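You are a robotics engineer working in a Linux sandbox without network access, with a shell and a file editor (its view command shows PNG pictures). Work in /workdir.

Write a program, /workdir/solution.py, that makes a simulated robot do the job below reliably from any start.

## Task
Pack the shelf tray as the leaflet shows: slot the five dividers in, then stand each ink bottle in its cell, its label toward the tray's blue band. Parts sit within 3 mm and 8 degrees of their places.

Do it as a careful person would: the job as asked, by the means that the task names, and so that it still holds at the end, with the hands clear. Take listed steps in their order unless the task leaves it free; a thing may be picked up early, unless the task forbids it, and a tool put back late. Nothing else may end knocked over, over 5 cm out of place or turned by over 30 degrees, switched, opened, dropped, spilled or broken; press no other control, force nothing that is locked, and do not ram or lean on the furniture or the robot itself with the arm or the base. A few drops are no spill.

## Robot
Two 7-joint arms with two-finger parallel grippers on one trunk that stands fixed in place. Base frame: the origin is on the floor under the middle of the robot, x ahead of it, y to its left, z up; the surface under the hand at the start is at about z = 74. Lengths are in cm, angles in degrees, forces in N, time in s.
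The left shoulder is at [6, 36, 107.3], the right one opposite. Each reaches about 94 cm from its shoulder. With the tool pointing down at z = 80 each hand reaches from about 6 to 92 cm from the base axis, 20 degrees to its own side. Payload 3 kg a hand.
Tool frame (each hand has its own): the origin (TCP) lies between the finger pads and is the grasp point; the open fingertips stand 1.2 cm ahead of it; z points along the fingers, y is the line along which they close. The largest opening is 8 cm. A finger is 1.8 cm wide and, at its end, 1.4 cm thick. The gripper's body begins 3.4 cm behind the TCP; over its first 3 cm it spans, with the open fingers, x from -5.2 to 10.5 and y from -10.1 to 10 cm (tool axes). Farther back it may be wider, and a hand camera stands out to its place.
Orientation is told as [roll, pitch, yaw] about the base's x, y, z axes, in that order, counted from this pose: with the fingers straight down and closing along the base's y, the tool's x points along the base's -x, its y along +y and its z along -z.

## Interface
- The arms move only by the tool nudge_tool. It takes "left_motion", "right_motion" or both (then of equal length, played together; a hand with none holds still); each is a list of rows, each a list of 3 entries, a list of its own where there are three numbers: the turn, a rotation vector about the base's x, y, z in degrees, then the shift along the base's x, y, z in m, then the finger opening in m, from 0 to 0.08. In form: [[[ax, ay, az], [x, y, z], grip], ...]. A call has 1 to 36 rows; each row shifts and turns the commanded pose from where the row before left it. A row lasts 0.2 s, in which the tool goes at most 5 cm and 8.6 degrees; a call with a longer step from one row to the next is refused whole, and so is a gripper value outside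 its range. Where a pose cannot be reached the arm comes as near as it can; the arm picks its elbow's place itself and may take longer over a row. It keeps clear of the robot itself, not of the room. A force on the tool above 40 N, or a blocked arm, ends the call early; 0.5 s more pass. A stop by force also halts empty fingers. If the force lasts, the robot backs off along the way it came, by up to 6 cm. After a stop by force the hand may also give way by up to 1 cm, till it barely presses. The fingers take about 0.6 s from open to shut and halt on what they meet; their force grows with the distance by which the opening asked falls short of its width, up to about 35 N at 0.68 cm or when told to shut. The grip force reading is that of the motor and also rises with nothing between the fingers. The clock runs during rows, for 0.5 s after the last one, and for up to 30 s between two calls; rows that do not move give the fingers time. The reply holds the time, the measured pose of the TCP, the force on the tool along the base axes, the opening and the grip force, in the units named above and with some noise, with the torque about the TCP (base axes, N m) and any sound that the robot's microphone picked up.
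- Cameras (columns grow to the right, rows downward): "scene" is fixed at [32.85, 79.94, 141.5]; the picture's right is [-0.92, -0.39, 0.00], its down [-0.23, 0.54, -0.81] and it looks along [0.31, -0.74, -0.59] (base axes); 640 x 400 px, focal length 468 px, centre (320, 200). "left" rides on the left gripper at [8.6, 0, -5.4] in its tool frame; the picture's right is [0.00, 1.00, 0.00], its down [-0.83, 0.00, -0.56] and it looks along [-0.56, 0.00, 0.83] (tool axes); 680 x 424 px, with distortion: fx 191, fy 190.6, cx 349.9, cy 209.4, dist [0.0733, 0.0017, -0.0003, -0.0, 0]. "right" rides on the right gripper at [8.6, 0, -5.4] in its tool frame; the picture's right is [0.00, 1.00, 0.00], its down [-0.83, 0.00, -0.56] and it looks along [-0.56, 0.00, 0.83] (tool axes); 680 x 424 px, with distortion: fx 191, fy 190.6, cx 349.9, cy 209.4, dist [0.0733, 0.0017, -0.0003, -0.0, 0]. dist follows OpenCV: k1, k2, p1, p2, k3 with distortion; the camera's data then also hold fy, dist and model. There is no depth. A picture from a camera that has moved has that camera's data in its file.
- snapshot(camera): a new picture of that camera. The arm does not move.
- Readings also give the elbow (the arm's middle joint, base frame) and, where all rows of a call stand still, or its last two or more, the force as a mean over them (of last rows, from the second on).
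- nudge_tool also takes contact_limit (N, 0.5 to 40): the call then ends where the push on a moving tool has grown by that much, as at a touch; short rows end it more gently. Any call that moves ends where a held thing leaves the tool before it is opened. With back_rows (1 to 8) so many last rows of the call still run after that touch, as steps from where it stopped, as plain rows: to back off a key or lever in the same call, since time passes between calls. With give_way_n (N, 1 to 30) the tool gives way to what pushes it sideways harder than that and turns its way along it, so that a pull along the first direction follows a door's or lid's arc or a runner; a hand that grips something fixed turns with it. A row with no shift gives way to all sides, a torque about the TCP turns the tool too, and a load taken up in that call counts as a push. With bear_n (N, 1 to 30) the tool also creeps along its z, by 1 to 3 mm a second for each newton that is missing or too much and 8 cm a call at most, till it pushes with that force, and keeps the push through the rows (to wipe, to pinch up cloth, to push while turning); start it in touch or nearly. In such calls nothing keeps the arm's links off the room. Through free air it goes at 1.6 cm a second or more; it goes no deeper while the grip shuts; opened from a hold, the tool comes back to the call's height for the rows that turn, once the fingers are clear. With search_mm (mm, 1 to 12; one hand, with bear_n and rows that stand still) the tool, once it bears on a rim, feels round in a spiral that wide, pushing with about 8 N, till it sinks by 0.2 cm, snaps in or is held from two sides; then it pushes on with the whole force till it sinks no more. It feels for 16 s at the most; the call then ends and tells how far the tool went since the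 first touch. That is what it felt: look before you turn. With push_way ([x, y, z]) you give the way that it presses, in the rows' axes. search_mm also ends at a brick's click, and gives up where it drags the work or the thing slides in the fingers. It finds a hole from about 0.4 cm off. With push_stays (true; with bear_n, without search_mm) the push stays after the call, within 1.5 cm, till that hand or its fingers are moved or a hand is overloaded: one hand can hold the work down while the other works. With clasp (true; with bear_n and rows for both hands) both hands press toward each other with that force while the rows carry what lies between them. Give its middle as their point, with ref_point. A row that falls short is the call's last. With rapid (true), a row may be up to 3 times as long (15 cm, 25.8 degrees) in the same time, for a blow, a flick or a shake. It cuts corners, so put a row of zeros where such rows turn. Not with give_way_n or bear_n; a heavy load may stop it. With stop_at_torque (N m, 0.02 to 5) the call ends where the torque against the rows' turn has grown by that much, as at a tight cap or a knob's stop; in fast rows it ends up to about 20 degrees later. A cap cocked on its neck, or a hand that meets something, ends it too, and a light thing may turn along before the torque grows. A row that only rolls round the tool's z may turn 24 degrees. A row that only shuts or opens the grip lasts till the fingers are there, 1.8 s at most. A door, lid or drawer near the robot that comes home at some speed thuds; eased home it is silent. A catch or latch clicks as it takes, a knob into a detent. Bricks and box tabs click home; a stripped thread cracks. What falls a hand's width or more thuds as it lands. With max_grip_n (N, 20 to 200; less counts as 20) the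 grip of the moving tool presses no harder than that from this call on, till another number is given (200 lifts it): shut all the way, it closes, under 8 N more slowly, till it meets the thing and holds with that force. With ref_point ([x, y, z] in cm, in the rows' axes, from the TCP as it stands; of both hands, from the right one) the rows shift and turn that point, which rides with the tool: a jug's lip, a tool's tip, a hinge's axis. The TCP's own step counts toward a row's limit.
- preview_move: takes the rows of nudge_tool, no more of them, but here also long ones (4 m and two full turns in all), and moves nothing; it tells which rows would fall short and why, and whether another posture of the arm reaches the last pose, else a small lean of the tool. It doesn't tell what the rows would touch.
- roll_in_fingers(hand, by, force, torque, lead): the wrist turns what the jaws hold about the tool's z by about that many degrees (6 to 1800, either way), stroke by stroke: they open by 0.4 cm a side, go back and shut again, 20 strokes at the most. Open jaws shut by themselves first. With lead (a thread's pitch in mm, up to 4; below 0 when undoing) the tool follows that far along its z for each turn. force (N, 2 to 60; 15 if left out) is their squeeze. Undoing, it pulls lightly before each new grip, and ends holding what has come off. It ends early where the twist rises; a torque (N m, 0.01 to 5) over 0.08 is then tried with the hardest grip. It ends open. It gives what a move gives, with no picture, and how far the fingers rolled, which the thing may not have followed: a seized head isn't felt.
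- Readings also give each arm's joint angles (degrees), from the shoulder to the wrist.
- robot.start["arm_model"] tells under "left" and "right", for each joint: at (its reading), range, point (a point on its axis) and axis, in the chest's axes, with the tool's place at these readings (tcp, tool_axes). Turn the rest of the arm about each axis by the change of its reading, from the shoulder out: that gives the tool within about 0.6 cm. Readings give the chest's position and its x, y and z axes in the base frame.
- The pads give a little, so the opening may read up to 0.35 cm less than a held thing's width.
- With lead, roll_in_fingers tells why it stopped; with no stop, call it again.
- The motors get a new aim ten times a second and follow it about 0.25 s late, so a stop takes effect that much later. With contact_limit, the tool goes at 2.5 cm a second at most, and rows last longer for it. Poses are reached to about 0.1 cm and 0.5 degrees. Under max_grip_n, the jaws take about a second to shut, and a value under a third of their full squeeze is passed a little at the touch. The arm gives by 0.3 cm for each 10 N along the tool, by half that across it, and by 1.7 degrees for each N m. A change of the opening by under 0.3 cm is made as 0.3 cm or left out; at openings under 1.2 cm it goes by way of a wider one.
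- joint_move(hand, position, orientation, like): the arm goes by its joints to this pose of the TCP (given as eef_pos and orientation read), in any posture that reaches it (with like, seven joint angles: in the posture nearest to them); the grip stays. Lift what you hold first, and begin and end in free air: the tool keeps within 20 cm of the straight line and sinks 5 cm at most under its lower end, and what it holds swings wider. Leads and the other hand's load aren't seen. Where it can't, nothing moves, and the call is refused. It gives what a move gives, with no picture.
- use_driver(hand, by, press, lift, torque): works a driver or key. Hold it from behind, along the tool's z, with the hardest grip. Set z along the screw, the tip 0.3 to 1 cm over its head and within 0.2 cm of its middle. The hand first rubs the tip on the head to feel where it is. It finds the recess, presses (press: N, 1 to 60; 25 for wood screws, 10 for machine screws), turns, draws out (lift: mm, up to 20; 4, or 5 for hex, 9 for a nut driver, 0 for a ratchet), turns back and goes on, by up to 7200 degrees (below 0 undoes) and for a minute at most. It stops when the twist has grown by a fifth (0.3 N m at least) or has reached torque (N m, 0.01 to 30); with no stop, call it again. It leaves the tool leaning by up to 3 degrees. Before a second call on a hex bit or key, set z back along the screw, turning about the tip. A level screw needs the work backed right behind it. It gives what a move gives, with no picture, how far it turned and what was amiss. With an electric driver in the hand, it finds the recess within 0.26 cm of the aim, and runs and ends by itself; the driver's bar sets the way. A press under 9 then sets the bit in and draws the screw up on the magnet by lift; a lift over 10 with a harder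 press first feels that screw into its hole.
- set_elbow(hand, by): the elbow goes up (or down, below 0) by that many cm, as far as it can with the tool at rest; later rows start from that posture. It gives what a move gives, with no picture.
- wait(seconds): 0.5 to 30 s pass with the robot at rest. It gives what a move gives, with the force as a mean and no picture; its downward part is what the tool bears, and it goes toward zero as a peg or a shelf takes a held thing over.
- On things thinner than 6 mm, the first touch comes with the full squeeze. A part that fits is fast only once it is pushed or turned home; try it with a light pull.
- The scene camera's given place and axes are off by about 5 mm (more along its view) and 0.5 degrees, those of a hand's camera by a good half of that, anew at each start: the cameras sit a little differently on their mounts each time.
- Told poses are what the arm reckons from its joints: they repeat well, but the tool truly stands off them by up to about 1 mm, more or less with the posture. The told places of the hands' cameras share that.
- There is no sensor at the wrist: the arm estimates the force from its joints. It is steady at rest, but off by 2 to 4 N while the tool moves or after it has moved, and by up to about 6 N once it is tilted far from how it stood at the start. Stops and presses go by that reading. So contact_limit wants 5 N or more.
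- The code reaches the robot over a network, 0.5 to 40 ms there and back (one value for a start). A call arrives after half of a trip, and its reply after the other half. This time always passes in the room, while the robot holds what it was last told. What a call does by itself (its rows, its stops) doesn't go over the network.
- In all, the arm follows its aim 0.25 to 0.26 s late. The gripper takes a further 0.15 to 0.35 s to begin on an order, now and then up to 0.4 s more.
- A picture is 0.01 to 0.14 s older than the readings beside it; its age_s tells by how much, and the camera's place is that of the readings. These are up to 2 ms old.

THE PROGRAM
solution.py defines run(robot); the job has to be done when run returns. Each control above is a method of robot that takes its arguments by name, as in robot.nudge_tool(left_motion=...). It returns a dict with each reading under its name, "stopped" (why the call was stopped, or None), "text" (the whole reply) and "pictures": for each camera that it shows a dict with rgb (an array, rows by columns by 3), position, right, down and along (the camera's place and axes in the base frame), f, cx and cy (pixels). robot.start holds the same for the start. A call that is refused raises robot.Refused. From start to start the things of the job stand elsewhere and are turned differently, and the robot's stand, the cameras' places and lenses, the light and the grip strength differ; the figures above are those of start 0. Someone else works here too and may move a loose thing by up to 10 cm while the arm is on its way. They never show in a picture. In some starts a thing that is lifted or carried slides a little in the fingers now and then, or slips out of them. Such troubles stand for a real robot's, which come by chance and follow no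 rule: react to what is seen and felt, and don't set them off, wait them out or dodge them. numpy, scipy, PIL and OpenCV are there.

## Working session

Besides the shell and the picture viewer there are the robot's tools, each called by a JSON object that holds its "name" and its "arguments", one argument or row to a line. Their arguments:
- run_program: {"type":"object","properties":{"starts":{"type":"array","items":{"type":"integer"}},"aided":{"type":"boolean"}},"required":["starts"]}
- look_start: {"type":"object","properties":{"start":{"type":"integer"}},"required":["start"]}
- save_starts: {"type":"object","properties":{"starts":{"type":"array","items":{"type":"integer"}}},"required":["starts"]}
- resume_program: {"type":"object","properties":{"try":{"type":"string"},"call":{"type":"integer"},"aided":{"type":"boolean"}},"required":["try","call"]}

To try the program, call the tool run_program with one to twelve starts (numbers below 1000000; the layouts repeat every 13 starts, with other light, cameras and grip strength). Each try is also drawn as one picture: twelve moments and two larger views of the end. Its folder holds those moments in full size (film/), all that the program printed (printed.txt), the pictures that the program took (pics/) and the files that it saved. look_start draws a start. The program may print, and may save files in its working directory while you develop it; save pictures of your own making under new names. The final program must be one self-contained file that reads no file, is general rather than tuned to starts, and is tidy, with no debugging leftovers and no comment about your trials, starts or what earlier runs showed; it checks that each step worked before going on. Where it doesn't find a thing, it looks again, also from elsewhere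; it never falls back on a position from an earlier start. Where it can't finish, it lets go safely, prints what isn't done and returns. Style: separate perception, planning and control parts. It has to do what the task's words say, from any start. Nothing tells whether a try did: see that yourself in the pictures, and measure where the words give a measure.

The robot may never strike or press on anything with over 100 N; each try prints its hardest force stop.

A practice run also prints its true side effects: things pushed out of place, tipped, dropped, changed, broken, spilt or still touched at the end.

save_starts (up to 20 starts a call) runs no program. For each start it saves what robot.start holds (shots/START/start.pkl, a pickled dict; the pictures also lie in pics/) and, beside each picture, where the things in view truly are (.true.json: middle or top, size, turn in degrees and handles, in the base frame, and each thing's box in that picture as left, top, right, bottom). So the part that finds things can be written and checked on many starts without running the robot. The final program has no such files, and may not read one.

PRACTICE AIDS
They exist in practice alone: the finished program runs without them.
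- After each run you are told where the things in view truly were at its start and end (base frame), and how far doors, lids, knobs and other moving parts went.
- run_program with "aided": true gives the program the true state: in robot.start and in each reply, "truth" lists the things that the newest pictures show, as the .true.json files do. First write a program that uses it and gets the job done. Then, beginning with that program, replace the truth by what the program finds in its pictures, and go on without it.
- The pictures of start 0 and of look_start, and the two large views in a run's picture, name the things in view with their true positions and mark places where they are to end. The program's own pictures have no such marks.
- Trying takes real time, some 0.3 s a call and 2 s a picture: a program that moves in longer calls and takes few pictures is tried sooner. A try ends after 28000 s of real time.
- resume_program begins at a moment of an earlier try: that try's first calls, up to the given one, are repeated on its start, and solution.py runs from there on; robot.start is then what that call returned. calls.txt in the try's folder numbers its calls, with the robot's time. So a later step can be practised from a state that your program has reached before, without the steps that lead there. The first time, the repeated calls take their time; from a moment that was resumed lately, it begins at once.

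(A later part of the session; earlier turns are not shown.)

```bash
cd /workdir && sed -n 1,135p solution.py; sed -n 1155,1510p solution.py
```

```text
"""Packs the shelf tray: five dividers into their slots, then ten ink bottles into their cells.

Lengths are in cm and angles in degrees; frames are 4 x 4 matrices in the robot's base frame.
The file has four parts: perception, planning, control, and the job that ties them together.
"""
import contextlib
import copy
import functools
from dataclasses import dataclass, field

import cv2
import numpy as np
from scipy import ndimage
from scipy.spatial.transform import Rotation, Slerp

# ======================================================================================
# The parts and the robot
# ======================================================================================

TABLE_Z = 74.0
UPRIGHT = 0.995     # the cosine of the most by which a standing part may seem to lean

# Tray frame: origin under the middle of the tray, x along it, the blue band on the -y wall.
TRAY_HALF = np.array([12.65, 5.15])
TRAY_HEIGHT, TRAY_FLOOR = 4.0, 0.4
CARD = 0.3
SLOTS_X = (-7.5, -2.5, 2.5, 7.5)
COLUMNS_X = (-10.0, -5.0, 0.0, 5.0, 10.0)
ROWS_Y = (2.5, -2.5)                # the leaflet fills the back row first
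COLOURS = ("red", "orange", "green", "blue", "purple")

# Divider frame: origin in the middle of the foot, x along the card.
DIVIDER_HEIGHT = 3.6
LONG_HALF, SHORT_HALF = 13.2, 5.7
EAR_LENGTH, EAR_HEIGHT = 0.9, 1.8
SLOT_MOUTH = 0.9

# Bottle frame: origin in the middle of the foot, the label on the -y face.
BOTTLE_HALF, BOTTLE_CORNER = 2.2, 2.9      # from its axis to a face, and to one of its blunt edges
SHOULDER_HEIGHT = 5.8
BOTTLE_HEIGHT = 7.8
CAP_RADIUS = 1.4

HANDS = ("left", "right")
SIDE = {"left": 1.0, "right": -1.0}
SHOULDER = {"left": np.array([6.0, 36.0, 107.3]), "right": np.array([6.0, -36.0, 107.3])}
WRIST_BEHIND, WRIST_ASIDE = 20.7, 8.8       # from the TCP to the wrist's joint, along and across the tool
LEAST_REACH, FULL_REACH = 28.0, 70.8        # from the shoulder to the wrist's joint
TWIST_MIDDLE, FULL_TWIST = {"left": -45.0, "right": 45.0}, 150.0
CROSS_REACH = 28.0                          # how far a hand may go to the other one's side
TOOL_DOWN = np.diag([-1.0, 1.0, -1.0])


# ======================================================================================
# Geometry
# ======================================================================================

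def wrap(angle, period=360.0):
    return (angle + period / 2) % period - period / 2


def turn(rotvec):
    return Rotation.from_rotvec(rotvec, degrees=True).as_matrix()


def turn_of(matrix):
    return Rotation.from_matrix(matrix[:3, :3]).as_rotvec(degrees=True)


def rigid(position, rotation):
    out = np.eye(4)
    out[:3, :3], out[:3, 3] = rotation, position
    return out


def frame(x=0.0, y=0.0, z=0.0, yaw=0.0):
    c, s = np.cos(np.radians(yaw)), np.sin(np.radians(yaw))
    return np.array([[c, -s, 0, x], [s, c, 0, y], [0, 0, 1, z], [0, 0, 0, 1.0]])


def tool_frame(position, yaw, tilt=0.0):
    """The tool pointing down, heading at yaw, its fingers leaning ahead by tilt."""
    return rigid(position, frame(yaw=yaw)[:3, :3] @ turn([0, -tilt, 0]) @ TOOL_DOWN)


def inverse(pose):
    return rigid(-pose[:3, 3] @ pose[:3, :3], pose[:3, :3].T)


def apply(pose, points):
    return np.asarray(points, float) @ pose[:3, :3].T + pose[:3, 3]


def raised(pose, height):
    return frame(z=height) @ pose


def yaw_of(pose):
    """Heading taken from the y axis, which a lean of the tool leaves level."""
    return np.degrees(np.arctan2(-pose[0, 1], pose[1, 1]))


def turned_like(pose, other, period=180):
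    """A pose turned by whole periods so that it heads most nearly like another."""
    return pose @ frame(yaw=period * np.round((yaw_of(other) - yaw_of(pose)) / period))


def gap(a, b):
    """Distance and angle between two frames."""
    return np.linalg.norm(a[:3, 3] - b[:3, 3]), np.linalg.norm(turn_of(inverse(a) @ b))


def grid(*axes):
    return np.stack(np.meshgrid(*axes, indexing="ij"), -1).reshape(-1, len(axes))


def span(low, high, step):
    return np.linspace(low, high, max(2, int(np.ceil((high - low) / step)) + 1))


def between(a, b, share):
    return rigid(a[:3, 3] + share * (b - a)[:3, 3], turn(share * turn_of(b @ inverse(a))) @ a[:3, :3])


# What goes where in the tray, in the leaflet's order.
DIVIDER_PLACES = [("long", frame(z=TRAY_FLOOR))] + [("short", frame(x, 0, TRAY_FLOOR, 90)) for x in SLOTS_X]
BOTTLE_PLACES = [(colour, frame(x, y, TRAY_FLOOR)) for y in ROWS_Y for colour, x in zip(COLOURS, COLUMNS_X)]


# ======================================================================================
# Perception: pictures
# ======================================================================================

CAMERA_MOUNT = rigid([8.6, 0.0, -5.4], turn([0, -34.208, 0]) @ turn([0, 0, 90]))
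LAST_CLEAR_ROW = 362        # below it a hand's camera sees the gripper's body


# ======================================================================================
# Perception: what the pictures add up to
# ======================================================================================

@dataclass(eq=False)
class Part:
    """A divider (of kind "long" or "short") or a bottle (its kind is its colour)."""
    kind: str
    pose: np.ndarray
    place: np.ndarray = None        # its pose in the tray's frame, once it is packed
    held: bool = False
    missing: bool = False           # it is not where it was last seen
    seen_from: float = 99.0         # how near the camera was that gave its pose
    faces: np.ndarray = field(default_factory=lambda: np.zeros(4))      # evidence of a bottle's label
    eyes: list = field(default_factory=list)        # from where its label has been looked for
    tried: list = field(default_factory=list)       # the tool poses in which a hand has gone for it
    failures: int = 0               # how often picking it up or finding it has failed

    @property
    def name(self):
        return f"{self.kind} {'bottle' if self.is_bottle else 'divider'}"

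    @property
    def is_bottle(self):
        return self.kind in COLOURS

    @property
    def middle(self):
        return apply(self.pose, [0, 0, (BOTTLE_HEIGHT if self.is_bottle else DIVIDER_HEIGHT) / 2])

    @property
    def is_loose(self):
        return self.place is None and not self.held

    @property
    def is_upright(self):
        return self.pose[2, 2] > UPRIGHT

    @property
    def is_labelled(self):
        """Whether it is known which face of a bottle bears the label."""
        return self.faces[0] - self.faces[1:].max() > LABEL_SURE

    def blocks(self, pose=None):
        pose = self.pose if pose is None else pose
        return bottle_blocks(pose) if self.is_bottle else divider_blocks(pose, self.kind)

    def surface(self, pose):
        return np.vstack([block.surface(1.0) for block in self.blocks(pose)])

    def put(self, pose):
        """Notes that it is somewhere new, turned in some unknown way."""
        self.pose, self.place, self.missing, self.seen_from = pose, None, False, 99.0
        self.faces, self.eyes = np.zeros(4), []


def tray_blocks(pose, solid=False):
    (x, y), z = TRAY_HALF, TRAY_HEIGHT / 2
    if solid:
        return [Block(pose @ frame(z=z), (x, y, z))]
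    return [Block(pose @ frame(z=TRAY_FLOOR / 2), (x, y, TRAY_FLOOR / 2))] + [
        block for side in (-1, 1) for block in (Block(pose @ frame(0, side * (y - CARD / 2), z), (x, CARD / 2, z)),
                                                Block(pose @ frame(side * (x - CARD / 2), 0, z), (CARD / 2, y, z)))]


def rack_blocks(pose):
    board = Block(pose @ frame(*RACK_MIDDLE, RACK_THICKNESS / 2), (*RACK_HALF, RACK_THICKNESS / 2))
    rail = (RAIL_HEIGHT - RACK_THICKNESS) / 2
    return [board] + [Block(pose @ slot @ frame(0, side * 0.7, rail), (4.1 if k else 9.6, 0.5, rail))
                      for k, slot in enumerate(RACK_SLOTS) for side in (-1, 1)]


class Relief:
    """For each spot of the table, how high a point has to be to pass over everything with a margin."""
    STEP = 0.5
    X, Y = np.arange(10, 120, STEP), np.arange(-85, 85, STEP)

    def __init__(self, blocks, floor, aside, above):
        top = np.full((len(self.X), len(self.Y)), TABLE_Z + floor - above, np.float32)
        for block in blocks:
            thick = Block(block.pose, np.maximum(block.half, self.STEP / 2))
            extent = np.abs(block.pose[:2, :3]) @ thick.half
            rows = np.abs(self.X - block.pose[0, 3]) <= extent[0]
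            columns = np.abs(self.Y - block.pose[1, 3]) <= extent[1]
            spots, patch = grid(self.X[rows], self.Y[columns], [TABLE_Z]), np.ix_(rows, columns)
            height = TABLE_Z + 100 * (1 - thick.entry(spots + [0, 0, 100], spots))
            top[patch] = np.maximum(top[patch], height.reshape(rows.sum(), columns.sum()))
        size = 2 * round(aside / self.STEP) + 1
        self.top = cv2.dilate(top, cv2.getStructuringElement(cv2.MORPH_ELLIPSE, (size, size))) + above

    def at(self, x, y):
        return self.top[tuple(np.clip(np.rint((value - axis[0]) / self.STEP).astype(int), 0, len(axis) - 1)
                              for value, axis in ((x, self.X), (y, self.Y)))]


class World:
    """The things on the table, kept up to date from every picture."""

    def __init__(self):
        self.tray = None
        self.tray_missing = False
        self.rack = None
        self.fixed = []
        self.parts = []

    def of_kind(self, kind):
        return [part for part in self.parts if part.kind == kind]

    def at_hand(self, kind):
        """The parts of a kind that wait to be packed, each in a known place and upright."""
        return [part for part in self.of_kind(kind) if part.is_loose and not part.missing and part.is_upright]

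    def packed_at(self, place):
        return next((part for part in self.parts if part.place is not None
                     and np.linalg.norm(part.place[:2, 3] - place[:2, 3]) < 0.5), None)

    def blocks(self, *but, solid_tray=False):
        blocks = list(self.fixed)
        if self.tray is not None:
            blocks += tray_blocks(self.tray, solid_tray)
        if self.rack is not None:
            blocks += rack_blocks(self.rack)
        return blocks + [block for part in self.parts if part not in but for block in part.blocks()]

    def screens(self, *but):
        """What may hide things from a camera."""
        blocks = [] if self.tray is None else tray_blocks(self.tray)
        parts = [part for part in self.parts if part not in but and not part.missing]
        return blocks + [block for part in parts for block in part.blocks()]

    def on_open_table(self, pose):
        """Whether a bottle in this pose stands on the table, beside the tray and the rack."""
        bases = tray_blocks(self.tray, True) + ([] if self.rack is None else rack_blocks(self.rack)[:1])
        return (pose[2, 2] > UPRIGHT and pose[2, 3] < TABLE_Z + 0.3
                and all(base.distance(pose[:3, 3]) > 1.5 for base in bases))

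    def is_ready(self, part):
        """Whether a loose part stands on the open table or in the rack, and so is known well enough to be packed."""
        if part.is_bottle:
            return self.on_open_table(part.pose)
        return part.is_upright and np.isclose(part.pose[2, 3] - TABLE_Z, (0, RACK_THICKNESS), atol=0.01).any()

    def racked(self):
        """The dividers that were last seen in the rack, by the numbers of their slots."""
        return {k: part for k, slot in enumerate(RACK_SLOTS) for part in self.of_kind("short" if k else "long")
                if part.is_loose and part.is_upright
                and (np.abs(apply(inverse(self.rack @ slot), part.pose[:3, 3])) < (0.8 if k else 9.6, 0.8, 0.3)).all()}

    def move_tray(self, pose):
        self.tray, self.tray_missing = pose, False
        for part in self.parts:
            if part.place is not None:
                part.pose = pose @ part.place

    def move_rack(self, pose):
        for part in self.racked().values():
            part.pose = pose @ inverse(self.rack) @ part.pose
        self.rack = pose

    def tray_strips(self):
        return np.vstack([rim_strips()] + [moved_strips(part.place, top_strips(part.kind == "long"))
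                                           for part in self.parts if part.place is not None and not part.is_bottle])

    def track_tray(self, view):
        """Refits the tray; tells whether the picture shows it well."""
        strips, screens = self.tray_strips(), self.screens()
        fit = fit_strips([view], self.tray, strips, screens, (0.7, 0.3), (0.3, 0.3, 1.0))
        if fit.share < 0.7 and fit.count >= 6:
            wider = fit_strips([view], self.tray, strips, screens, (1.5, 0.7, 0.3), (1.0, 1.0, 2.0))
            if wider.share > fit.share + 0.25 and wider.count >= 8:
                fit = wider
        shown = fit.count >= 4 and fit.share >= 0.5
        near = tray_blocks(self.tray, True)[0].distance(view.eye) < 22
        if shown and (near or gap(fit.pose, self.tray)[0] > 0.5):
            self.move_tray(fit.pose)
        elif near and fit.count >= 6 and fit.share < 0.3:
            self.tray_missing = True
        return shown

    def track_rack(self, views):
        """Follows the rack, with the dividers in it, if some pictures show it."""
        middle = rack_guesses(table_map(views, RACK_THICKNESS, brownness))[0]
        guesses = [self.rack, turned_like(middle, self.rack) @ inverse(frame(*RACK_MIDDLE))]
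        fit = max((fit_board(views, guess, self.screens()) for guess in guesses), key=lambda fit: fit.share * fit.count)
        if fit.share > 0.55 and fit.count >= 50:
            self.move_rack(fit.pose)

    def track_bottles(self, view):
        """Refits the standing bottles that the picture shows, and notes those that have gone or come."""
        shown, strangers = [], []
        for colour, x, y in cap_tops(view):
            guess = frame(x, y, TABLE_Z)
            near = [part for part in self.of_kind(colour) if np.linalg.norm(part.pose[:2, 3] - (x, y)) < 3.2]
            screens = self.screens(*near)
            if any(not part.is_loose for part in near) or bottle_filling(view, colour, guess, screens)[1] < 0.5:
                continue
            fit = fit_standing([view], colour, guess, screens)
            if (fit.share < 0.5 or bottle_filling(view, colour, fit.pose, screens)[1] < 0.7
                    or not self.on_open_table(fit.pose)):
                continue
            if near:
                self._refit(near[0], fit.pose, view)
                shown.append(near[0])
            else:
                strangers.append((colour, fit.pose))
        for part in self.parts:
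            if part.is_bottle and part.is_loose and part not in shown:
                sight, filling = bottle_filling(view, part.kind, part.pose, self.screens(part))
                part.missing |= sight > 0.5 and filling < 0.35 and np.linalg.norm(part.pose[:3, 3] - view.eye) < 50
        for colour, pose in strangers:
            part = self._claim(colour, pose, shown)
            if part:
                self._refit(part, pose, view)
                shown.append(part)
        for part in shown:
            self.weigh_label(part, view)
        return shown

    def _claim(self, colour, pose, shown):
        """The bottle that has turned up at a new place."""
        if len(self.of_kind(colour)) < len(ROWS_Y):
            self.parts.append(Part(colour, pose))
            return self.parts[-1]
        free = [part for part in self.of_kind(colour) if part.is_loose and part not in shown]
        part = min(free, key=lambda part: gap(part.pose, pose)[0] - 30 * part.missing, default=None)
        if part:
            part.put(pose)
        return part

    @staticmethod
    def _refit(part, pose, view):
        pose = turned_like(pose, part.pose, 90)
        shift, angle = gap(part.pose, pose)
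        distance = np.linalg.norm(pose[:3, 3] - view.eye)
        if shift > 1.0 or angle > 20 or part.missing:
            part.put(pose)
        if distance < 1.2 * part.seen_from or distance < 25:
            part.pose, part.seen_from = pose, distance
        part.missing = False

    def clues(self, part, views):
        """What pictures tell of a missing part."""
        family = [other for other in self.parts if not other.missing
                  and (other.kind == part.kind if part.is_bottle else not other.is_bottle)]
        alike = [block for other in family for block in other.blocks()]
        walls, rack = tray_blocks(self.tray)[1:], rack_blocks(self.rack)
        rims = [Block(wall.pose @ frame(z=TRAY_HEIGHT / 2 - 0.1), (*wall.half[:2], 0.1)) for wall in walls]
        band = Block(self.tray @ frame(0, -TRAY_HALF[1], 1.15), (TRAY_HALF[0], 0.05, 0.7))
        lookalikes = self.fixed + alike + rack + [band] * (part.kind == "blue")
        return [Clues(view, part.kind, self.screens(part) + rack, lookalikes, alike + rims) for view in views]

    def heights(self, part, aside=0):
        """A function of x and y: how high the things reach on which a missing part may lie."""
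        return Relief(self.screens(part) + rack_blocks(self.rack), 0, aside, 0).at

    def leads(self, part, clues, count):
        """The likeliest places of a missing part."""
        return list(stray_places(clues, self.heights(part, aside=2), count))

    def find_bottle(self, part, clues):
        """Fits a missing bottle in any pose to pictures from several sides; tells whether it was found."""
        views, screens = [clue.view for clue in clues], self.screens(part)
        for middle in self.leads(part, clues, 2):
            fits = [fit_bottle(views, part.kind, pose, (0.4, 0.4, 0.4, 8, 8, 8), screens, False, (0.6, 0.4, 0.2))
                    for pose, _ in stray_bottles(clues, middle, screens + rack_blocks(self.rack))[:4]]
            fit = max(fits, key=lambda fit: fit.share)
            if fit.share > 0.45 and fit.count >= 25:
                part.put(settled(fit.pose))
                return True
        return False

    def fit_divider(self, part, pose, views):
        """Slides an upright divider sideways, from a pose, until its flutes fit some pictures."""
        strips = top_strips(part.kind == "long")
        if pose[2, 3] > TABLE_Z + RACK_THICKNESS / 2:
            strips = moved_strips(inverse(pose) @ self.rack @ frame(*FLUTES_ASIDE) @ inverse(self.rack) @ pose, strips)
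        return fit_strips(views, pose, strips, self.screens(part), (0.6, 0.25), (0.01, 0.3, 1.0))

    def find_divider(self, part, clues, spot):
        """Fits a missing divider in any pose to pictures from several sides of a spot; tells whether it was found.

        After failures a poorer fit will do, as a card that lies on the rack hardly stands out from it."""
        taken = [k for k, other in self.racked().items() if not other.missing]
        slots = [self.rack @ slot for k, slot in enumerate(RACK_SLOTS)
                 if k not in taken and (k == 0) == (part.kind == "long")]
        for slot in [part.pose] * (part in self.racked().values()) + slots:
            fit = self.fit_divider(part, slot, [clue.view for clue in clues])
            if fit.share > 0.7 and fit.count >= 4:
                part.put(fit.pose)
                return True
        places = [place for kind, place in DIVIDER_PLACES if kind == part.kind and not self.packed_at(place)]
        hints = [part.pose, *slots, *(self.tray @ place for place in places)]
        search, heights = DividerSearch(clues, part.kind), self.heights(part)
        pose, merit = max((search.anywhere(middle, hints, heights) for middle in [*self.leads(part, clues, 2), spot]),
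                          key=lambda found: found[1])
        if merit < 2.05 - 0.3 * min(part.failures, 2) or not in_work_area(apply(pose, search.CENTRE)):
            return False
        part.put(pose)
        on_table = frame(*apply(pose, search.CENTRE)[:2], TABLE_Z, yaw_of(pose))
        for seat in [*slots, on_table]:
            seated = search.seated(pose, seat)
            if seated is not None:
                part.pose = search.upright(seated, freedom=float(seat is on_table))
        for place in places:
            seated = search.seated(pose, self.tray @ place)
            if seated is not None and gap(seated, self.tray @ place)[0] < 0.5:
                part.place, part.pose = place, self.tray @ place
        return True

    def refit(self, part, view):
        """Fits a part that should be near its known pose to a close picture; tells whether it is there."""
        screens, pose = self.screens(part), part.pose
        if part.is_bottle:
            spread = (0.5, 0.5, 10) if part.is_upright else (0.3, 0.3, 0.3, 3, 3, 3)
            fit = fit_bottle([view], part.kind, pose, spread, screens, part.is_labelled, (0.6, 0.3, 0.2))
            pose, there = fit.pose, fit.share > 0.4 and bottle_filling(view, part.kind, fit.pose, screens)[1] > 0.55
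        elif self.is_ready(part):
            fit = self.fit_divider(part, pose, [view])
            pose, there = fit.pose, fit.share >= 0.5
            if there and part in self.racked().values():
                self.move_rack(frame(*(pose - part.pose)[:2, 3]) @ self.rack)
        else:
            face = apply(pose, grid(np.linspace(-0.7, 0.7, 12) * divider_half(part.kind), (0,), (0.9, 1.8, 2.7)))
            there = (brownness(view.colours(face)) < 0.3)[view.sees(face, screens)].sum() < len(face) / 2
        if there:
            part.pose, part.missing = pose, False
        return there

    def sits(self, part, view):
        """A picture's vote on whether a packed part is in its place: 2 for, -1 against, 0 if it doesn't tell."""
        screens = self.screens(part)
        if part.is_bottle:
            if view.eye[2] - part.pose[2, 3] - BOTTLE_HEIGHT < 0.4 * np.linalg.norm(view.eye - part.pose[:3, 3]):
                return 0
            fit = fit_outline([view], part.kind, lambda *_: disc_outline(), lambda x: part.pose @ frame(*x), (0.3, 0.3),
                              screens, (0.4, 0.2))
            return 0 if fit.count < 9 else 2 if fit.share > 0.45 and gap(fit.pose, part.pose)[0] < 0.4 else -1
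        strips = top_strips(part.kind == "long")
        fit = fit_strips([view], part.pose, strips, screens, (0.4,), (0.01, 0.3, 2.0))
        stray = np.linalg.norm(apply(fit.pose, strips[:, 0]) - apply(part.pose, strips[:, 0]), axis=1).max()
        return 0 if fit.count < 2 else 2 if fit.share > 0.5 and stray < 0.25 else -1

    def weigh_label(self, part, view):
        """Adds what a picture tells of a bottle's label, and turns the bottle's frame to the likeliest face."""
        part.faces = np.clip(part.faces + label_evidence(view, part.kind, part.pose, self.screens(part)), -1, 1)
        if not part.held:
            face = part.faces.argmax()
            part.pose, part.faces = part.pose @ frame(yaw=90 * face), np.roll(part.faces, -face)


# ======================================================================================
# Planning: reach, clearance and paths
# ======================================================================================
```

```bash
cd /workdir && sed -n 1510,1958p solution.py
```

```text
HOVER = 8.0         # how high over a grasp the hand stops for a look
NEAREST = 30.0      # how near the trunk a hand may pass


def strain(hand, poses):
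    """How far the arm must stretch for tool poses, and how far its last joint is from mid-range."""
    way = SHOULDER[hand] - poses[..., :3, 3] + WRIST_BEHIND * poses[..., :3, 2]
    x, y, z = np.moveaxis((way[..., None] * poses[..., :3, :3]).sum(-2), -1, 0)
    reach = np.hypot(np.hypot(x, y) - WRIST_ASIDE, z)
    return reach, np.abs(wrap(np.degrees(np.arctan2(y, x)) - TWIST_MIDDLE[hand]))


def reaches(hand, poses, spare=0.0):
    reach, twist = strain(hand, poses)
    return ((reach < FULL_REACH - spare) & (reach > LEAST_REACH) & (twist < FULL_TWIST - 4 * spare)
            & (SIDE[hand] * poses[..., 1, 3] > spare - CROSS_REACH))


def approachable(hand, poses):
    """Whether a hand can come down to poses from high above them, and stays well in front of the trunk."""
    return reaches(hand, poses) & reaches(hand, raised(poses, HOVER + 4)) & (poses[..., 0, 3] > NEAREST + 2)


def effort(hand, poses):
    """A cost that grows toward the ends of the arm's ranges."""
    reach, twist = strain(hand, poses)
    return 0.2 * np.maximum(reach - 66, 0) + (twist / 130) ** 4


def natural_posture(hand, pose):
    """Joint angles near those with which the arm reaches a pose with its elbow up."""
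    way = pose[:2, 3] - SHOULDER[hand][:2]
    heading = -SIDE[hand] * np.degrees(np.arctan2(way[1], way[0]))
    return [heading, 20.0, 0.0, 110.0, 0.0, 50.0, wrap(heading + SIDE[hand] * yaw_of(pose) + 45) - 45]


def hand_blocks(opening):
    """The fingers, their links, the gripper's body, its camera and the wrist, in the tool's frame."""
    fingers = [Block(frame(0, side * (opening / 2 + 0.7), 0.1), (0.9, 0.7, 1.1)) for side in (-1, 1)]
    links = [Block(frame(0, side * (opening / 2 + 1.6), -2.8), (1.0, 1.0, 0.6)) for side in (-1, 1)]
    body = Block(frame(-0.95, 0, -6.7), (4.25, 10.1, 3.3))
    bracket = Block(frame(5.5, 0, -7.5), (2.3, 2.1, 1.5))
    camera = Block(CAMERA_MOUNT @ frame(z=-1.25), (2.1, 2.1, 1.25))
    wrist = Block(frame(z=-18.5), (5.5, 5.5, 8.5), 5.5)
    return [*fingers, *links, body, bracket, camera, wrist]


def hand_points(opening):
    steps = (0.5, 0.5, 1.0, 1.0, 1.7, 2.2, 1.1, 3.7)
    return np.vstack([block.surface(step) for block, step in zip(hand_blocks(opening), steps)])


def clearance(points, blocks):
    """The least distance of the points from the table and the blocks, as far as it is under 5 cm."""
    least = min(5.0, points[:, 2].min() - TABLE_Z)
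    low, high = points.min(0), points.max(0)
    for block in blocks:
        extent = np.abs(block.pose[:3, :3]) @ block.half + least
        if (np.abs(np.clip(block.pose[:3, 3], low, high) - block.pose[:3, 3]) < extent).all():
            least = min(least, block.distance(points).min())
    return least


def undersides(points):
    """Of the points over each small square, the lowest."""
    points = points[np.argsort(points[:, 2])]
    return points[np.unique(np.rint(points[:, :2] / 1.2) @ [1, 1000], return_index=True)[1]]


def turnings(start, end, shares):
    """Ways to turn from one orientation to another: either way round the upright, early to late or in mid-way."""
    whole = Rotation.from_matrix(end[:3, :3] @ start[:3, :3].T).as_quat()
    yaw = wrap(2 * np.degrees(np.arctan2(whole[2], whole[3])))
    swing = turn_of(frame(yaw=-yaw) @ end @ inverse(start))
    for angle in (yaw, yaw - 360 * np.sign(yaw)):
        for share in (shares, ramp(shares, 0.25, 0.75)):
            rotations = turn(np.outer(share, [0, 0, angle])) @ turn(np.outer(share, swing)) @ start[:3, :3]
            yield rotations, share * np.hypot(angle, np.linalg.norm(swing))


def route(hand, start, end, points, relief, slope, height_cost):
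    """A curved path between two tool poses that is no higher than it must be, with its cost; None if there is none.

    It may rise straight up from the start and sink straight down to the end."""
    s = np.linspace(0, 1, 41)
    blend = np.stack([(1 - s) ** 3, 3 * s * (1 - s) ** 2, 3 * s ** 2 * (1 - s), s ** 3], 1)
    bends = np.random.default_rng(0).normal(size=(240, 2, 2)) * np.linspace(0, 24, 240)[:, None, None]
    controls = np.linspace(start[:2, 3], end[:2, 3], 4) + np.pad(bends, ((0, 0), (1, 1), (0, 0)))
    places = blend @ controls
    run = np.pad(np.linalg.norm(np.diff(places, axis=1), axis=2).cumsum(1), ((0, 0), (1, 0)))
    best = None
    for rotations, turned in turnings(start, end, s):
        if best is not None and 0.1 * turned[-1] > best[1]:
            continue
        need = np.empty(run.shape)
        for k, rotation in enumerate(rotations):
            low = undersides(points @ rotation.T)
            need[:, k] = (relief.at(places[:, k, :1] + low[:, 0], places[:, k, 1:] + low[:, 1]) - low[:, 2]).max(1)
        lowest = np.array([(points @ rotation[2]).min() for rotation in rotations])
        need[:, [0, -1]] = np.maximum(need[:, [0, -1]], [start[2, 3], end[2, 3]])
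        way = run + 0.1 * turned
        heights = (need[:, None] - slope * np.maximum(np.abs(way[:, None] - way[..., None]) - 1.5, 0)).max(2)
        poses = np.tile(np.eye(4), (*run.shape, 1, 1))
        poses[..., :3, :3], poses[..., :2, 3], poses[..., 2, 3] = rotations, places, heights
        reach, twist = strain(hand, poses)
        limit = max(FULL_REACH, *reach[0, [0, -1]]) + 0.1, max(FULL_TWIST, *twist[0, [0, -1]]) + 1
        fine = ((reach < limit[0]) & (reach > LEAST_REACH) & (twist < limit[1]) & (heights < TABLE_Z + 45)
                & (places[..., 0] > NEAREST) & (np.abs(places[..., 1]) < 62)).all(1)
        over = np.maximum(heights + lowest - TABLE_Z - 1.5, 0)
        cost = (np.diff(way, axis=1) * (1 + height_cost * over[:, 1:])).sum(1) + np.abs(np.diff(heights, axis=1)).sum(1)
        k = np.where(fine, cost, np.inf).argmin()
        if fine[k] and (best is None or cost[k] < best[1]):
            best = poses[k], cost[k]
    return best


def legs(start, path, end):
    """A route as legs: a straight rise or descent of some length is a leg of its own."""
    rise, descent = int(path[0, 2, 3] - start[2, 3] > 0.5), int(path[-1, 2, 3] - end[2, 3] > 0.5)
    return [path[:1]] * rise + [path if descent else [*path[:-1], end]] + [end] * descent


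def paced(poses, step, swing=8.0):
    """The path through the poses in steps of at most step cm and swing degrees, gentle at both ends."""
    poses = np.asarray(poses)
    rotations = Rotation.from_matrix(poses[:, :3, :3])
    spans = np.maximum(np.linalg.norm(np.diff(poses[:, :3, 3], axis=0), axis=1) / step,
                       np.degrees((rotations[1:] * rotations[:-1].inv()).magnitude()) / swing)
    times = np.concatenate([[0], np.cumsum(spans + 1e-6)])
    shares = np.ones(int(np.ceil(times[-1])) + 1)
    shares[[0, -1]] = 0.5
    at = np.minimum(np.cumsum(shares) / shares.sum() * times[-1], times[-1])
    places = np.stack([np.interp(at, times, poses[:, k, 3]) for k in range(3)], 1)
    return [rigid(place, rotation) for place, rotation in zip(places, Slerp(times, rotations)(at).as_matrix())]


# ======================================================================================
# Planning: grasps, moves and viewpoints
# ======================================================================================

@dataclass
class Move:
    """One pick and place: the tool's pose in the part's frame, and where the part is to go."""
    hand: str
    grasp: np.ndarray
    start: np.ndarray
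    goal: np.ndarray
    cost: float


ROLLS = (0, 90, -90, 180)       # a divider rests on its foot, on one of its faces, or on its top edge


def resting(roll):
    """The pose of a divider that rests on the origin, rolled about its length."""
    height = CARD if roll % 180 else DIVIDER_HEIGHT
    return rigid([0, 0, height / 2], turn([roll, 0, 0])) @ frame(z=-DIVIDER_HEIGHT / 2)


def righted(pose, roll):
    """A divider's pose, then that pose rolled more and more toward a way of resting; none if it is far from that."""
    base = pose @ inverse(resting(roll))
    lean = np.degrees(np.arctan2(base[2, 1], base[2, 2]))
    if abs(lean) > (40 if roll % 180 else 70):
        return []
    pivot = frame(y=-np.sign(lean) * DIVIDER_HEIGHT / 2) if roll % 180 else frame(z=DIVIDER_HEIGHT)
    back = -np.clip(lean, -45, 45)
    return [base @ pivot @ rigid([0, 0, 0], turn([share * back, 0, 0])) @ inverse(pivot) @ resting(roll)
            for share in ((0, 0.5, 1) if abs(lean) > 3 else (1,))]


def by_edges(part, grasp):
    """Whether a grasp takes a divider between its top edge and its foot, not by its faces."""
    return not part.is_bottle and abs(grasp[2, 1]) > 0.5


def by_body(part, grasp):
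    """Whether a grasp takes a bottle by its body, not by its cap."""
    return part.is_bottle and grasp[2, 3] < SHOULDER_HEIGHT


def openings(part, grasp):
    """How wide the fingers are before they take a part, and after they let it go."""
    if part.is_bottle:
        return (6.4, 5.4) if by_body(part, grasp) else (5.0, 3.6)
    return (4.6, 4.6) if by_edges(part, grasp) else (3.0, 2.0)


def tip_depth(tilt):
    """How far the fingertips reach below the TCP."""
    return 1.2 * np.cos(np.radians(tilt)) + 0.9 * abs(np.sin(np.radians(tilt)))


def grasps(part, roll=None):
    """Tool poses in a part's frame, and what each costs.

    These are the grasps fit for packing it or, given a roll, all those from above as it rests so."""
    options = []
    if part.is_bottle and roll:
        solid = part.surface(np.eye(4))
        for tilt, side, yaw in grid(np.arange(75, 181, 15), (-1, 1), np.arange(0, 360, 90)):
            tool = tool_frame([0, 0, SHOULDER_HEIGHT / 2], yaw, side * tilt)
            behind = -apply(inverse(tool), solid)[:, 2].min()
            options.append((tool @ frame(z=min(0.0, 2.9 - behind)), 0.05 * abs(tilt - 90)))
        for tilt, yaw in grid((-90, 90), np.arange(0, 360, 15)):
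            options.append((tool_frame([0, 0, SHOULDER_HEIGHT + tip_depth(tilt) + 0.35], yaw, tilt), 2.0))
    elif part.is_bottle:
        for tilt, yaw in grid(np.arange(-70, 71, 10), np.arange(0, 360, 15)):
            options.append((tool_frame([0, 0, SHOULDER_HEIGHT + tip_depth(tilt) + 0.35], yaw, tilt),
                            0.07 * abs(tilt) + 0.3 * (yaw % 90 != 0)))
    else:
        alongs = (0, -5, 5) if part.kind == "long" else (-2.2, 2.2)
        if roll is not None:
            alongs += (-11.3, -9, 9, 11.3) if part.kind == "long" else (0, -3.9, 3.9, -4.7, 4.7)
        for tilt, yaw, along in grid(np.arange(-50, 51, 10), (0, 180), alongs):
            height = tip_depth(tilt) + 0.35 if roll in (90, -90) else DIVIDER_HEIGHT
            outward = -along * np.cos(np.radians(yaw))      # toward the camera's side
            end = min(divider_half(part.kind) - 1.8, 7)     # a hand there leaves room for the other one
            cost = 4 * abs(outward / end - 1) if roll else 0.1 * abs(along) - 0.05 * outward
            tool = inverse(resting(roll or 0)) @ tool_frame([along, 0, height], yaw, tilt)
            options.append((tool, cost + 0.08 * abs(tilt)))
    return np.array([grasp for grasp, _ in options]), np.array([cost for _, cost in options])


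def best_move(part, starts, goals, blocks, hand_costs, ceiling=np.inf, roll=None):
    """The cheapest way to take a part from one of the starts to one of the goals in one hand, or None."""
    if not starts or not goals:
        return None
    poses, costs = grasps(part, roll)
    hands = [hand_points(opening) for opening in openings(part, poses[0])]
    ends = [np.array([pose @ poses for pose in side]) for side in (starts, goals)]
    usable = [(end[..., 2, 2] < -0.25) & (np.abs(end[..., 2, 1]) < (0.25 if part.is_bottle else 0.6)) for end in ends]
    costs = costs + np.array([0.04 * gap(start, starts[0])[1] for start in starts])[:, None, None] * (roll is not None)
    costs = costs + sum(4.0 * (np.abs(ends[0] - tool).max((2, 3)) < 0.5)[:, None] for tool in part.tried)

    @functools.cache
    def room(side, index, grasp):
        return clearance(apply(ends[side][index, grasp], hands[side]), blocks)

    options = []
    for hand, hand_cost in hand_costs.items():
        first, last = (np.where(fine & approachable(hand, end), effort(hand, end), np.inf)
                       for end, fine in zip(ends, usable))
        total = first[:, None] + last + costs + hand_cost
        options += [(total[i, j, k], hand, i, j, k) for i, j, k in np.argwhere(total < ceiling)]
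    best, least = None, 0.25 if roll is None else 0.1
    for cost, hand, i, j, k in sorted(options):
        if cost < ceiling and room(0, i, k) > least and room(1, j, k) > least:
            cost += sum(1.5 * max(0.0, 1 - value) for value in (room(0, i, k), room(1, j, k)))
            if cost < ceiling:
                best, ceiling = Move(hand, poses[k], starts[i], goals[j], cost), cost
    return best


def free_spots(blocks, near, count, least):
    """Places on the open table in easy reach of both hands, roomy ones near a point first."""
    spots = grid(np.arange(44, 76, 2.0), np.arange(-40, 31, 2.0), [TABLE_Z + 0.3])
    room = np.min([block.distance(spots) for block in blocks], axis=0)
    rank = np.minimum(room, 12) - 0.08 * np.linalg.norm(spots[:, :2] - near[:2], axis=1) - 0.06 * np.abs(spots[:, 1])
    chosen = []
    for k in np.argsort(-rank):
        if room[k] > least and len(chosen) < count and all(np.linalg.norm(spots[k] - other) > 7 for other in chosen):
            chosen.append(spots[k])
    return [frame(x, y, TABLE_Z) for x, y, _ in chosen]


def stands(part, blocks, count=3, least=4.5, roll=0):
    """Poses in which a part can rest on the open table near where it is; a rolled bottle's cap is toward the robot."""
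    if part.is_bottle and roll:
        lying = [rigid([-BOTTLE_HEIGHT / 2, 0, BOTTLE_CORNER if face % 90 else BOTTLE_HALF], turn([0, 90, 0]))
                 @ frame(yaw=face) for face in range(0, 360, 45)]
        return [spot @ frame(yaw=heading) @ pose for spot in free_spots(blocks, part.middle, count, least + 2)
                for heading in (135, 180, 225) for pose in lying]
    spots = free_spots(blocks, part.middle, count if part.is_bottle else 2 * count, least)
    poses = [spot @ frame(yaw=yaw) for spot in spots for yaw in range(0, 360, 45)]
    if part.is_bottle:
        return poses
    line = grid(np.linspace(-1, 1, 15) * divider_half(part.kind), (0,), (0.3,))
    return [pose @ resting(roll) for pose in poses
            if min(block.distance(apply(pose, line)).min() for block in blocks) > 4]


def staging_move(part, goals, blocks, hand_costs, roll=0):
    """The cheapest move that puts a part on a free spot, from where one more takes it to a goal, if any is given."""
    best, ceiling = None, np.inf
    starts, roll = ([part.pose], roll or None) if part.is_bottle else (righted(part.pose, roll), roll)
    spots = stands(part, blocks, roll=roll)
    if best_move(part, starts, spots, blocks, hand_costs, roll=roll) is None:
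        return None
    if goals and best_move(part, spots, goals, blocks, hand_costs) is None:
        return None
    for stand in spots:
        move = best_move(part, starts, [stand], blocks, hand_costs, ceiling, roll)
        if move is None:
            continue
        move.cost += np.dot(gap(part.pose, stand), (0.04, 0.003))
        if goals:
            onward = best_move(part, [stand], goals, blocks, {hand: 0.5 * (hand != move.hand) for hand in HANDS},
                               ceiling - move.cost)
            move.cost += onward.cost if onward else np.inf
        if move.cost < ceiling:
            best, ceiling = move, move.cost
    return best


def rack_slide(part, goals, blocks, hand_costs):
    """The cheapest slide of the long divider between its rails to where one more move takes it to a goal; or None."""
    moves = []
    for length in (4, -4, 6.5, -6.5, 9, -9):
        way = [part.pose @ frame(x=x) for x in np.linspace(0, length, 5)]
        move = best_move(part, way[:1], way[-1:], blocks, hand_costs, roll=0)
        onward = move and best_move(part, way[-1:], goals, blocks, hand_costs)
        if onward:
            points = np.vstack([apply(move.grasp, hand_points(2.0)), grid((-LONG_HALF, LONG_HALF), (0,), (2.8,))])
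            move.cost += onward.cost + 0.1 * abs(length)
            if all(clearance(apply(pose, points), blocks) > 0.1 for pose in way):
                moves.append(move)
    return min(moves, key=lambda move: move.cost, default=None)


def way_out(hand, tool):
    """The poses by which a hand leaves a divider in the air: straight back, then to its own side."""
    back = tool @ frame(z=-4.5)
    return [back, frame(y=24 * SIDE[hand]) @ back]


def hand_over_move(part, giver, held_by, blocks):
    """How the other hand takes a held divider by its top edge; the move's start is where the two meet. Or None."""
    taker, = set(HANDS) - {giver}
    poses, costs = grasps(part, 0)
    points, bodies = hand_points(4.8), hand_blocks(4.8)
    angles = grid(np.arange(0, 360, 15), np.arange(-30, 31, 15), np.arange(0, 360, 15))
    rotations = Rotation.from_euler("xyz", angles, degrees=True).as_matrix()

    def awkward(hand, tools):
        lean = np.linalg.norm(tools[..., :3, 2] - [0.15, -0.7 * SIDE[hand], -0.7], axis=-1)
        return np.where(reaches(hand, tools, 2) & (lean < 0.9), effort(hand, tools) + 4 * lean ** 2, np.inf)

    def room(tool, other):
        return clearance(apply(tool, points), [Block(other @ body.pose, body.half, body.radius) for body in bodies])

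    def clear_way(hand, tool, other, meeting):
        back, aside = way_out(hand, tool)
        way = [between(back, aside, share) for share in (0, 0.1, 0.2, 0.4, 0.7, 1)]
        things = blocks + part.blocks(meeting)
        return (clearance(apply(tool, points), blocks) > 2 and reaches(hand, np.array(way)).all()
                and all(room(pose, other) > 1.5 and clearance(apply(pose, points), things) > 2 for pose in way))

    lifted = [raised(pose, TABLE_Z + 50) for pose in (held_by, *poses)]
    rooms = np.array([room(tool, lifted[0]) for tool in lifted[1:]])
    fit = (rooms > 1.5) & [clearance(apply(raised(pose, TABLE_Z), points), []) > 0.8 for pose in poses]
    poses, costs = poses[fit], (costs - 1.2 * np.minimum(rooms, 4))[fit]
    for z, x, y in grid(TABLE_Z + np.array([9, 12, 15, 18, 22]), (56, 64), (0, -9, 9)):
        meetings = np.array([rigid([x, y, z], rotation) for rotation in rotations])
        total = awkward(giver, meetings @ held_by)[:, None] + awkward(taker, meetings[:, None] @ poses) + costs
        for i, k in zip(*np.unravel_index(np.argsort(total, axis=None)[:12], total.shape)):
            giving, taking = meetings[i] @ held_by, meetings[i] @ poses[k]
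            if (np.isfinite(total[i, k]) and clearance(part.surface(meetings[i]), blocks) > 3
                    and clear_way(giver, giving, taking, meetings[i])
                    and clear_way(taker, taking, giving, meetings[i])):
                return Move(taker, poses[k], meetings[i], None, total[i, k])
    return None


def drag_move(part, blocks, hand_costs):
    """The shortest drag of a lying divider, under the shut fingers, that gives one of its ends room; or None."""
    outline, end = divider_edges(part.kind, 0.8)[0], divider_half(part.kind) - 1.8
    heading = np.degrees(np.arctan2(part.pose[1, 0], part.pose[0, 0]))
    slope = np.tan(np.arccos(np.clip(abs(part.pose[2, 1]), 0.6, 1)))
    tools = [tool_frame(part.middle + [0, 0, tip_depth(0) + CARD + slope], heading + yaw) for yaw in (90, 270, 0, 180)]

    def room(pose, points):
        return min(block.distance(apply(pose, points)).min() for block in blocks)

    least = min(0.1, room(part.pose, outline) - 0.15)
    for length, angle in grid((3, 6, 9, 12, 15), np.arange(0, 360, 30)):
        way = np.array([frame(*step * frame(yaw=heading + angle)[:2, 0]) for step in range(length + 1)])
        if not any(room(way[-1] @ part.pose, grid((x,), (0,), (0, DIVIDER_HEIGHT))) > 2.6 for x in (-end, end)):
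            continue
        if any(room(shift @ part.pose, outline) < least for shift in way):
            continue
        for tool in tools:
            for hand in sorted(hand_costs, key=hand_costs.get):
                if (reaches(hand, way @ tool, 1).all()
                        and all(clearance(apply(pose, hand_points(0)), blocks) > 0.15 for pose in way @ tool)):
                    return Move(hand, inverse(part.pose) @ tool, part.pose, way[-1] @ part.pose, length)
    return None


def viewpoints(hand, target, distances, blocks, floor):
    """Tool poses, clear of everything and in reach, whose camera looks at a point from these distances."""
    points = hand_points(5.0)
    poses = []
    for yaw, tilt, below, distance in grid(np.arange(0, 360, 20), (-20, 0, 20), (0, 25), distances):
        pose = tool_frame([0, 0, 0], yaw, tilt)
        pose[:3, 3] = target - apply(pose @ CAMERA_MOUNT, turn([below, 0, 0]) @ [0, 0, distance])
        if reaches(hand, pose, 1) and pose[0, 3] > NEAREST + 4 and abs(pose[1, 3]) < 58:
            placed = apply(pose, points)
            if placed[:, 2].min() > TABLE_Z + floor and clearance(placed, blocks) > 3:
                poses.append(pose)
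    return poses


def within_reach(tools):
    """Whether a hand can come down to any of some tool poses with reach to spare and without leaning far."""
    tools = tools[tools[:, 2, 2] < -0.8]
    return any((approachable(hand, tools) & reaches(hand, tools, 1)).any() for hand in HANDS)


def wall_holds():
    """Tool poses in the tray's frame that pinch a wall between two slots, and what each costs."""
    x, y = TRAY_HALF - CARD / 2
    tilts = (0, -30, 30)
    spots = np.vstack([grid(COLUMNS_X, (-y, y), (0, 180), tilts), grid((-x, x), ROWS_Y, (90, 270), tilts)])
    return (np.array([tool_frame([u, v, TRAY_HEIGHT], yaw, tilt) for u, v, yaw, tilt in spots]),
            np.abs(spots) @ [0.1, 0, 0, 0.04])


def tray_shift(world, hand_costs, suits):
    """The smallest slide of the tray, held by a wall, to a pose that suits; None if there is none or no need."""
    tray = world.tray
    if suits(tray):
        return None
    inside = [block for part in world.parts if part.place is not None for block in part.blocks()]
    around = [block for part in world.parts if part.is_loose for block in part.blocks()]
    around += world.fixed + rack_blocks(world.rack)
    outline, points = Block(frame(z=2.5), (*TRAY_HALF + 0.6, 1.5)).surface(1.0), hand_points(2.0)
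    least = min(0.9, clearance(apply(tray, outline), around) - 0.01)
    holds, costs = wall_holds()
    free = np.array([clearance(apply(tray @ hold, points), around + inside) > 0.5 for hold in holds])
    steps = (-12, -9, -6, *range(-4, 5), 6, 9, 12)
    for shift in sorted(grid(steps, steps, range(-20, 21, 5)), key=lambda shift: np.linalg.norm(shift / [1, 1, 2])):
        way = np.array([shifted(tray, share * shift) for share in np.linspace(0, 1, 5)])
        if not suits(way[-1]) or any(clearance(apply(pose, outline), around) < least for pose in way[::-1]):
            continue
        options = [(costs[k] + cost + effort(hand, tray @ holds[k]), hand, k) for hand, cost in hand_costs.items()
                   for k in np.flatnonzero(free & approachable(hand, way[:, None] @ holds).all(0))]
        for cost, hand, k in sorted(options):
            if all(clearance(apply(pose @ holds[k], points), around) > 0.5 for pose in way):
                return Move(hand, holds[k], tray, way[-1], cost)
    return None


# ======================================================================================
# Control
# ======================================================================================

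HOME = {hand: tool_frame([60, 22 * SIDE[hand], 106], 0) for hand in HANDS}
```

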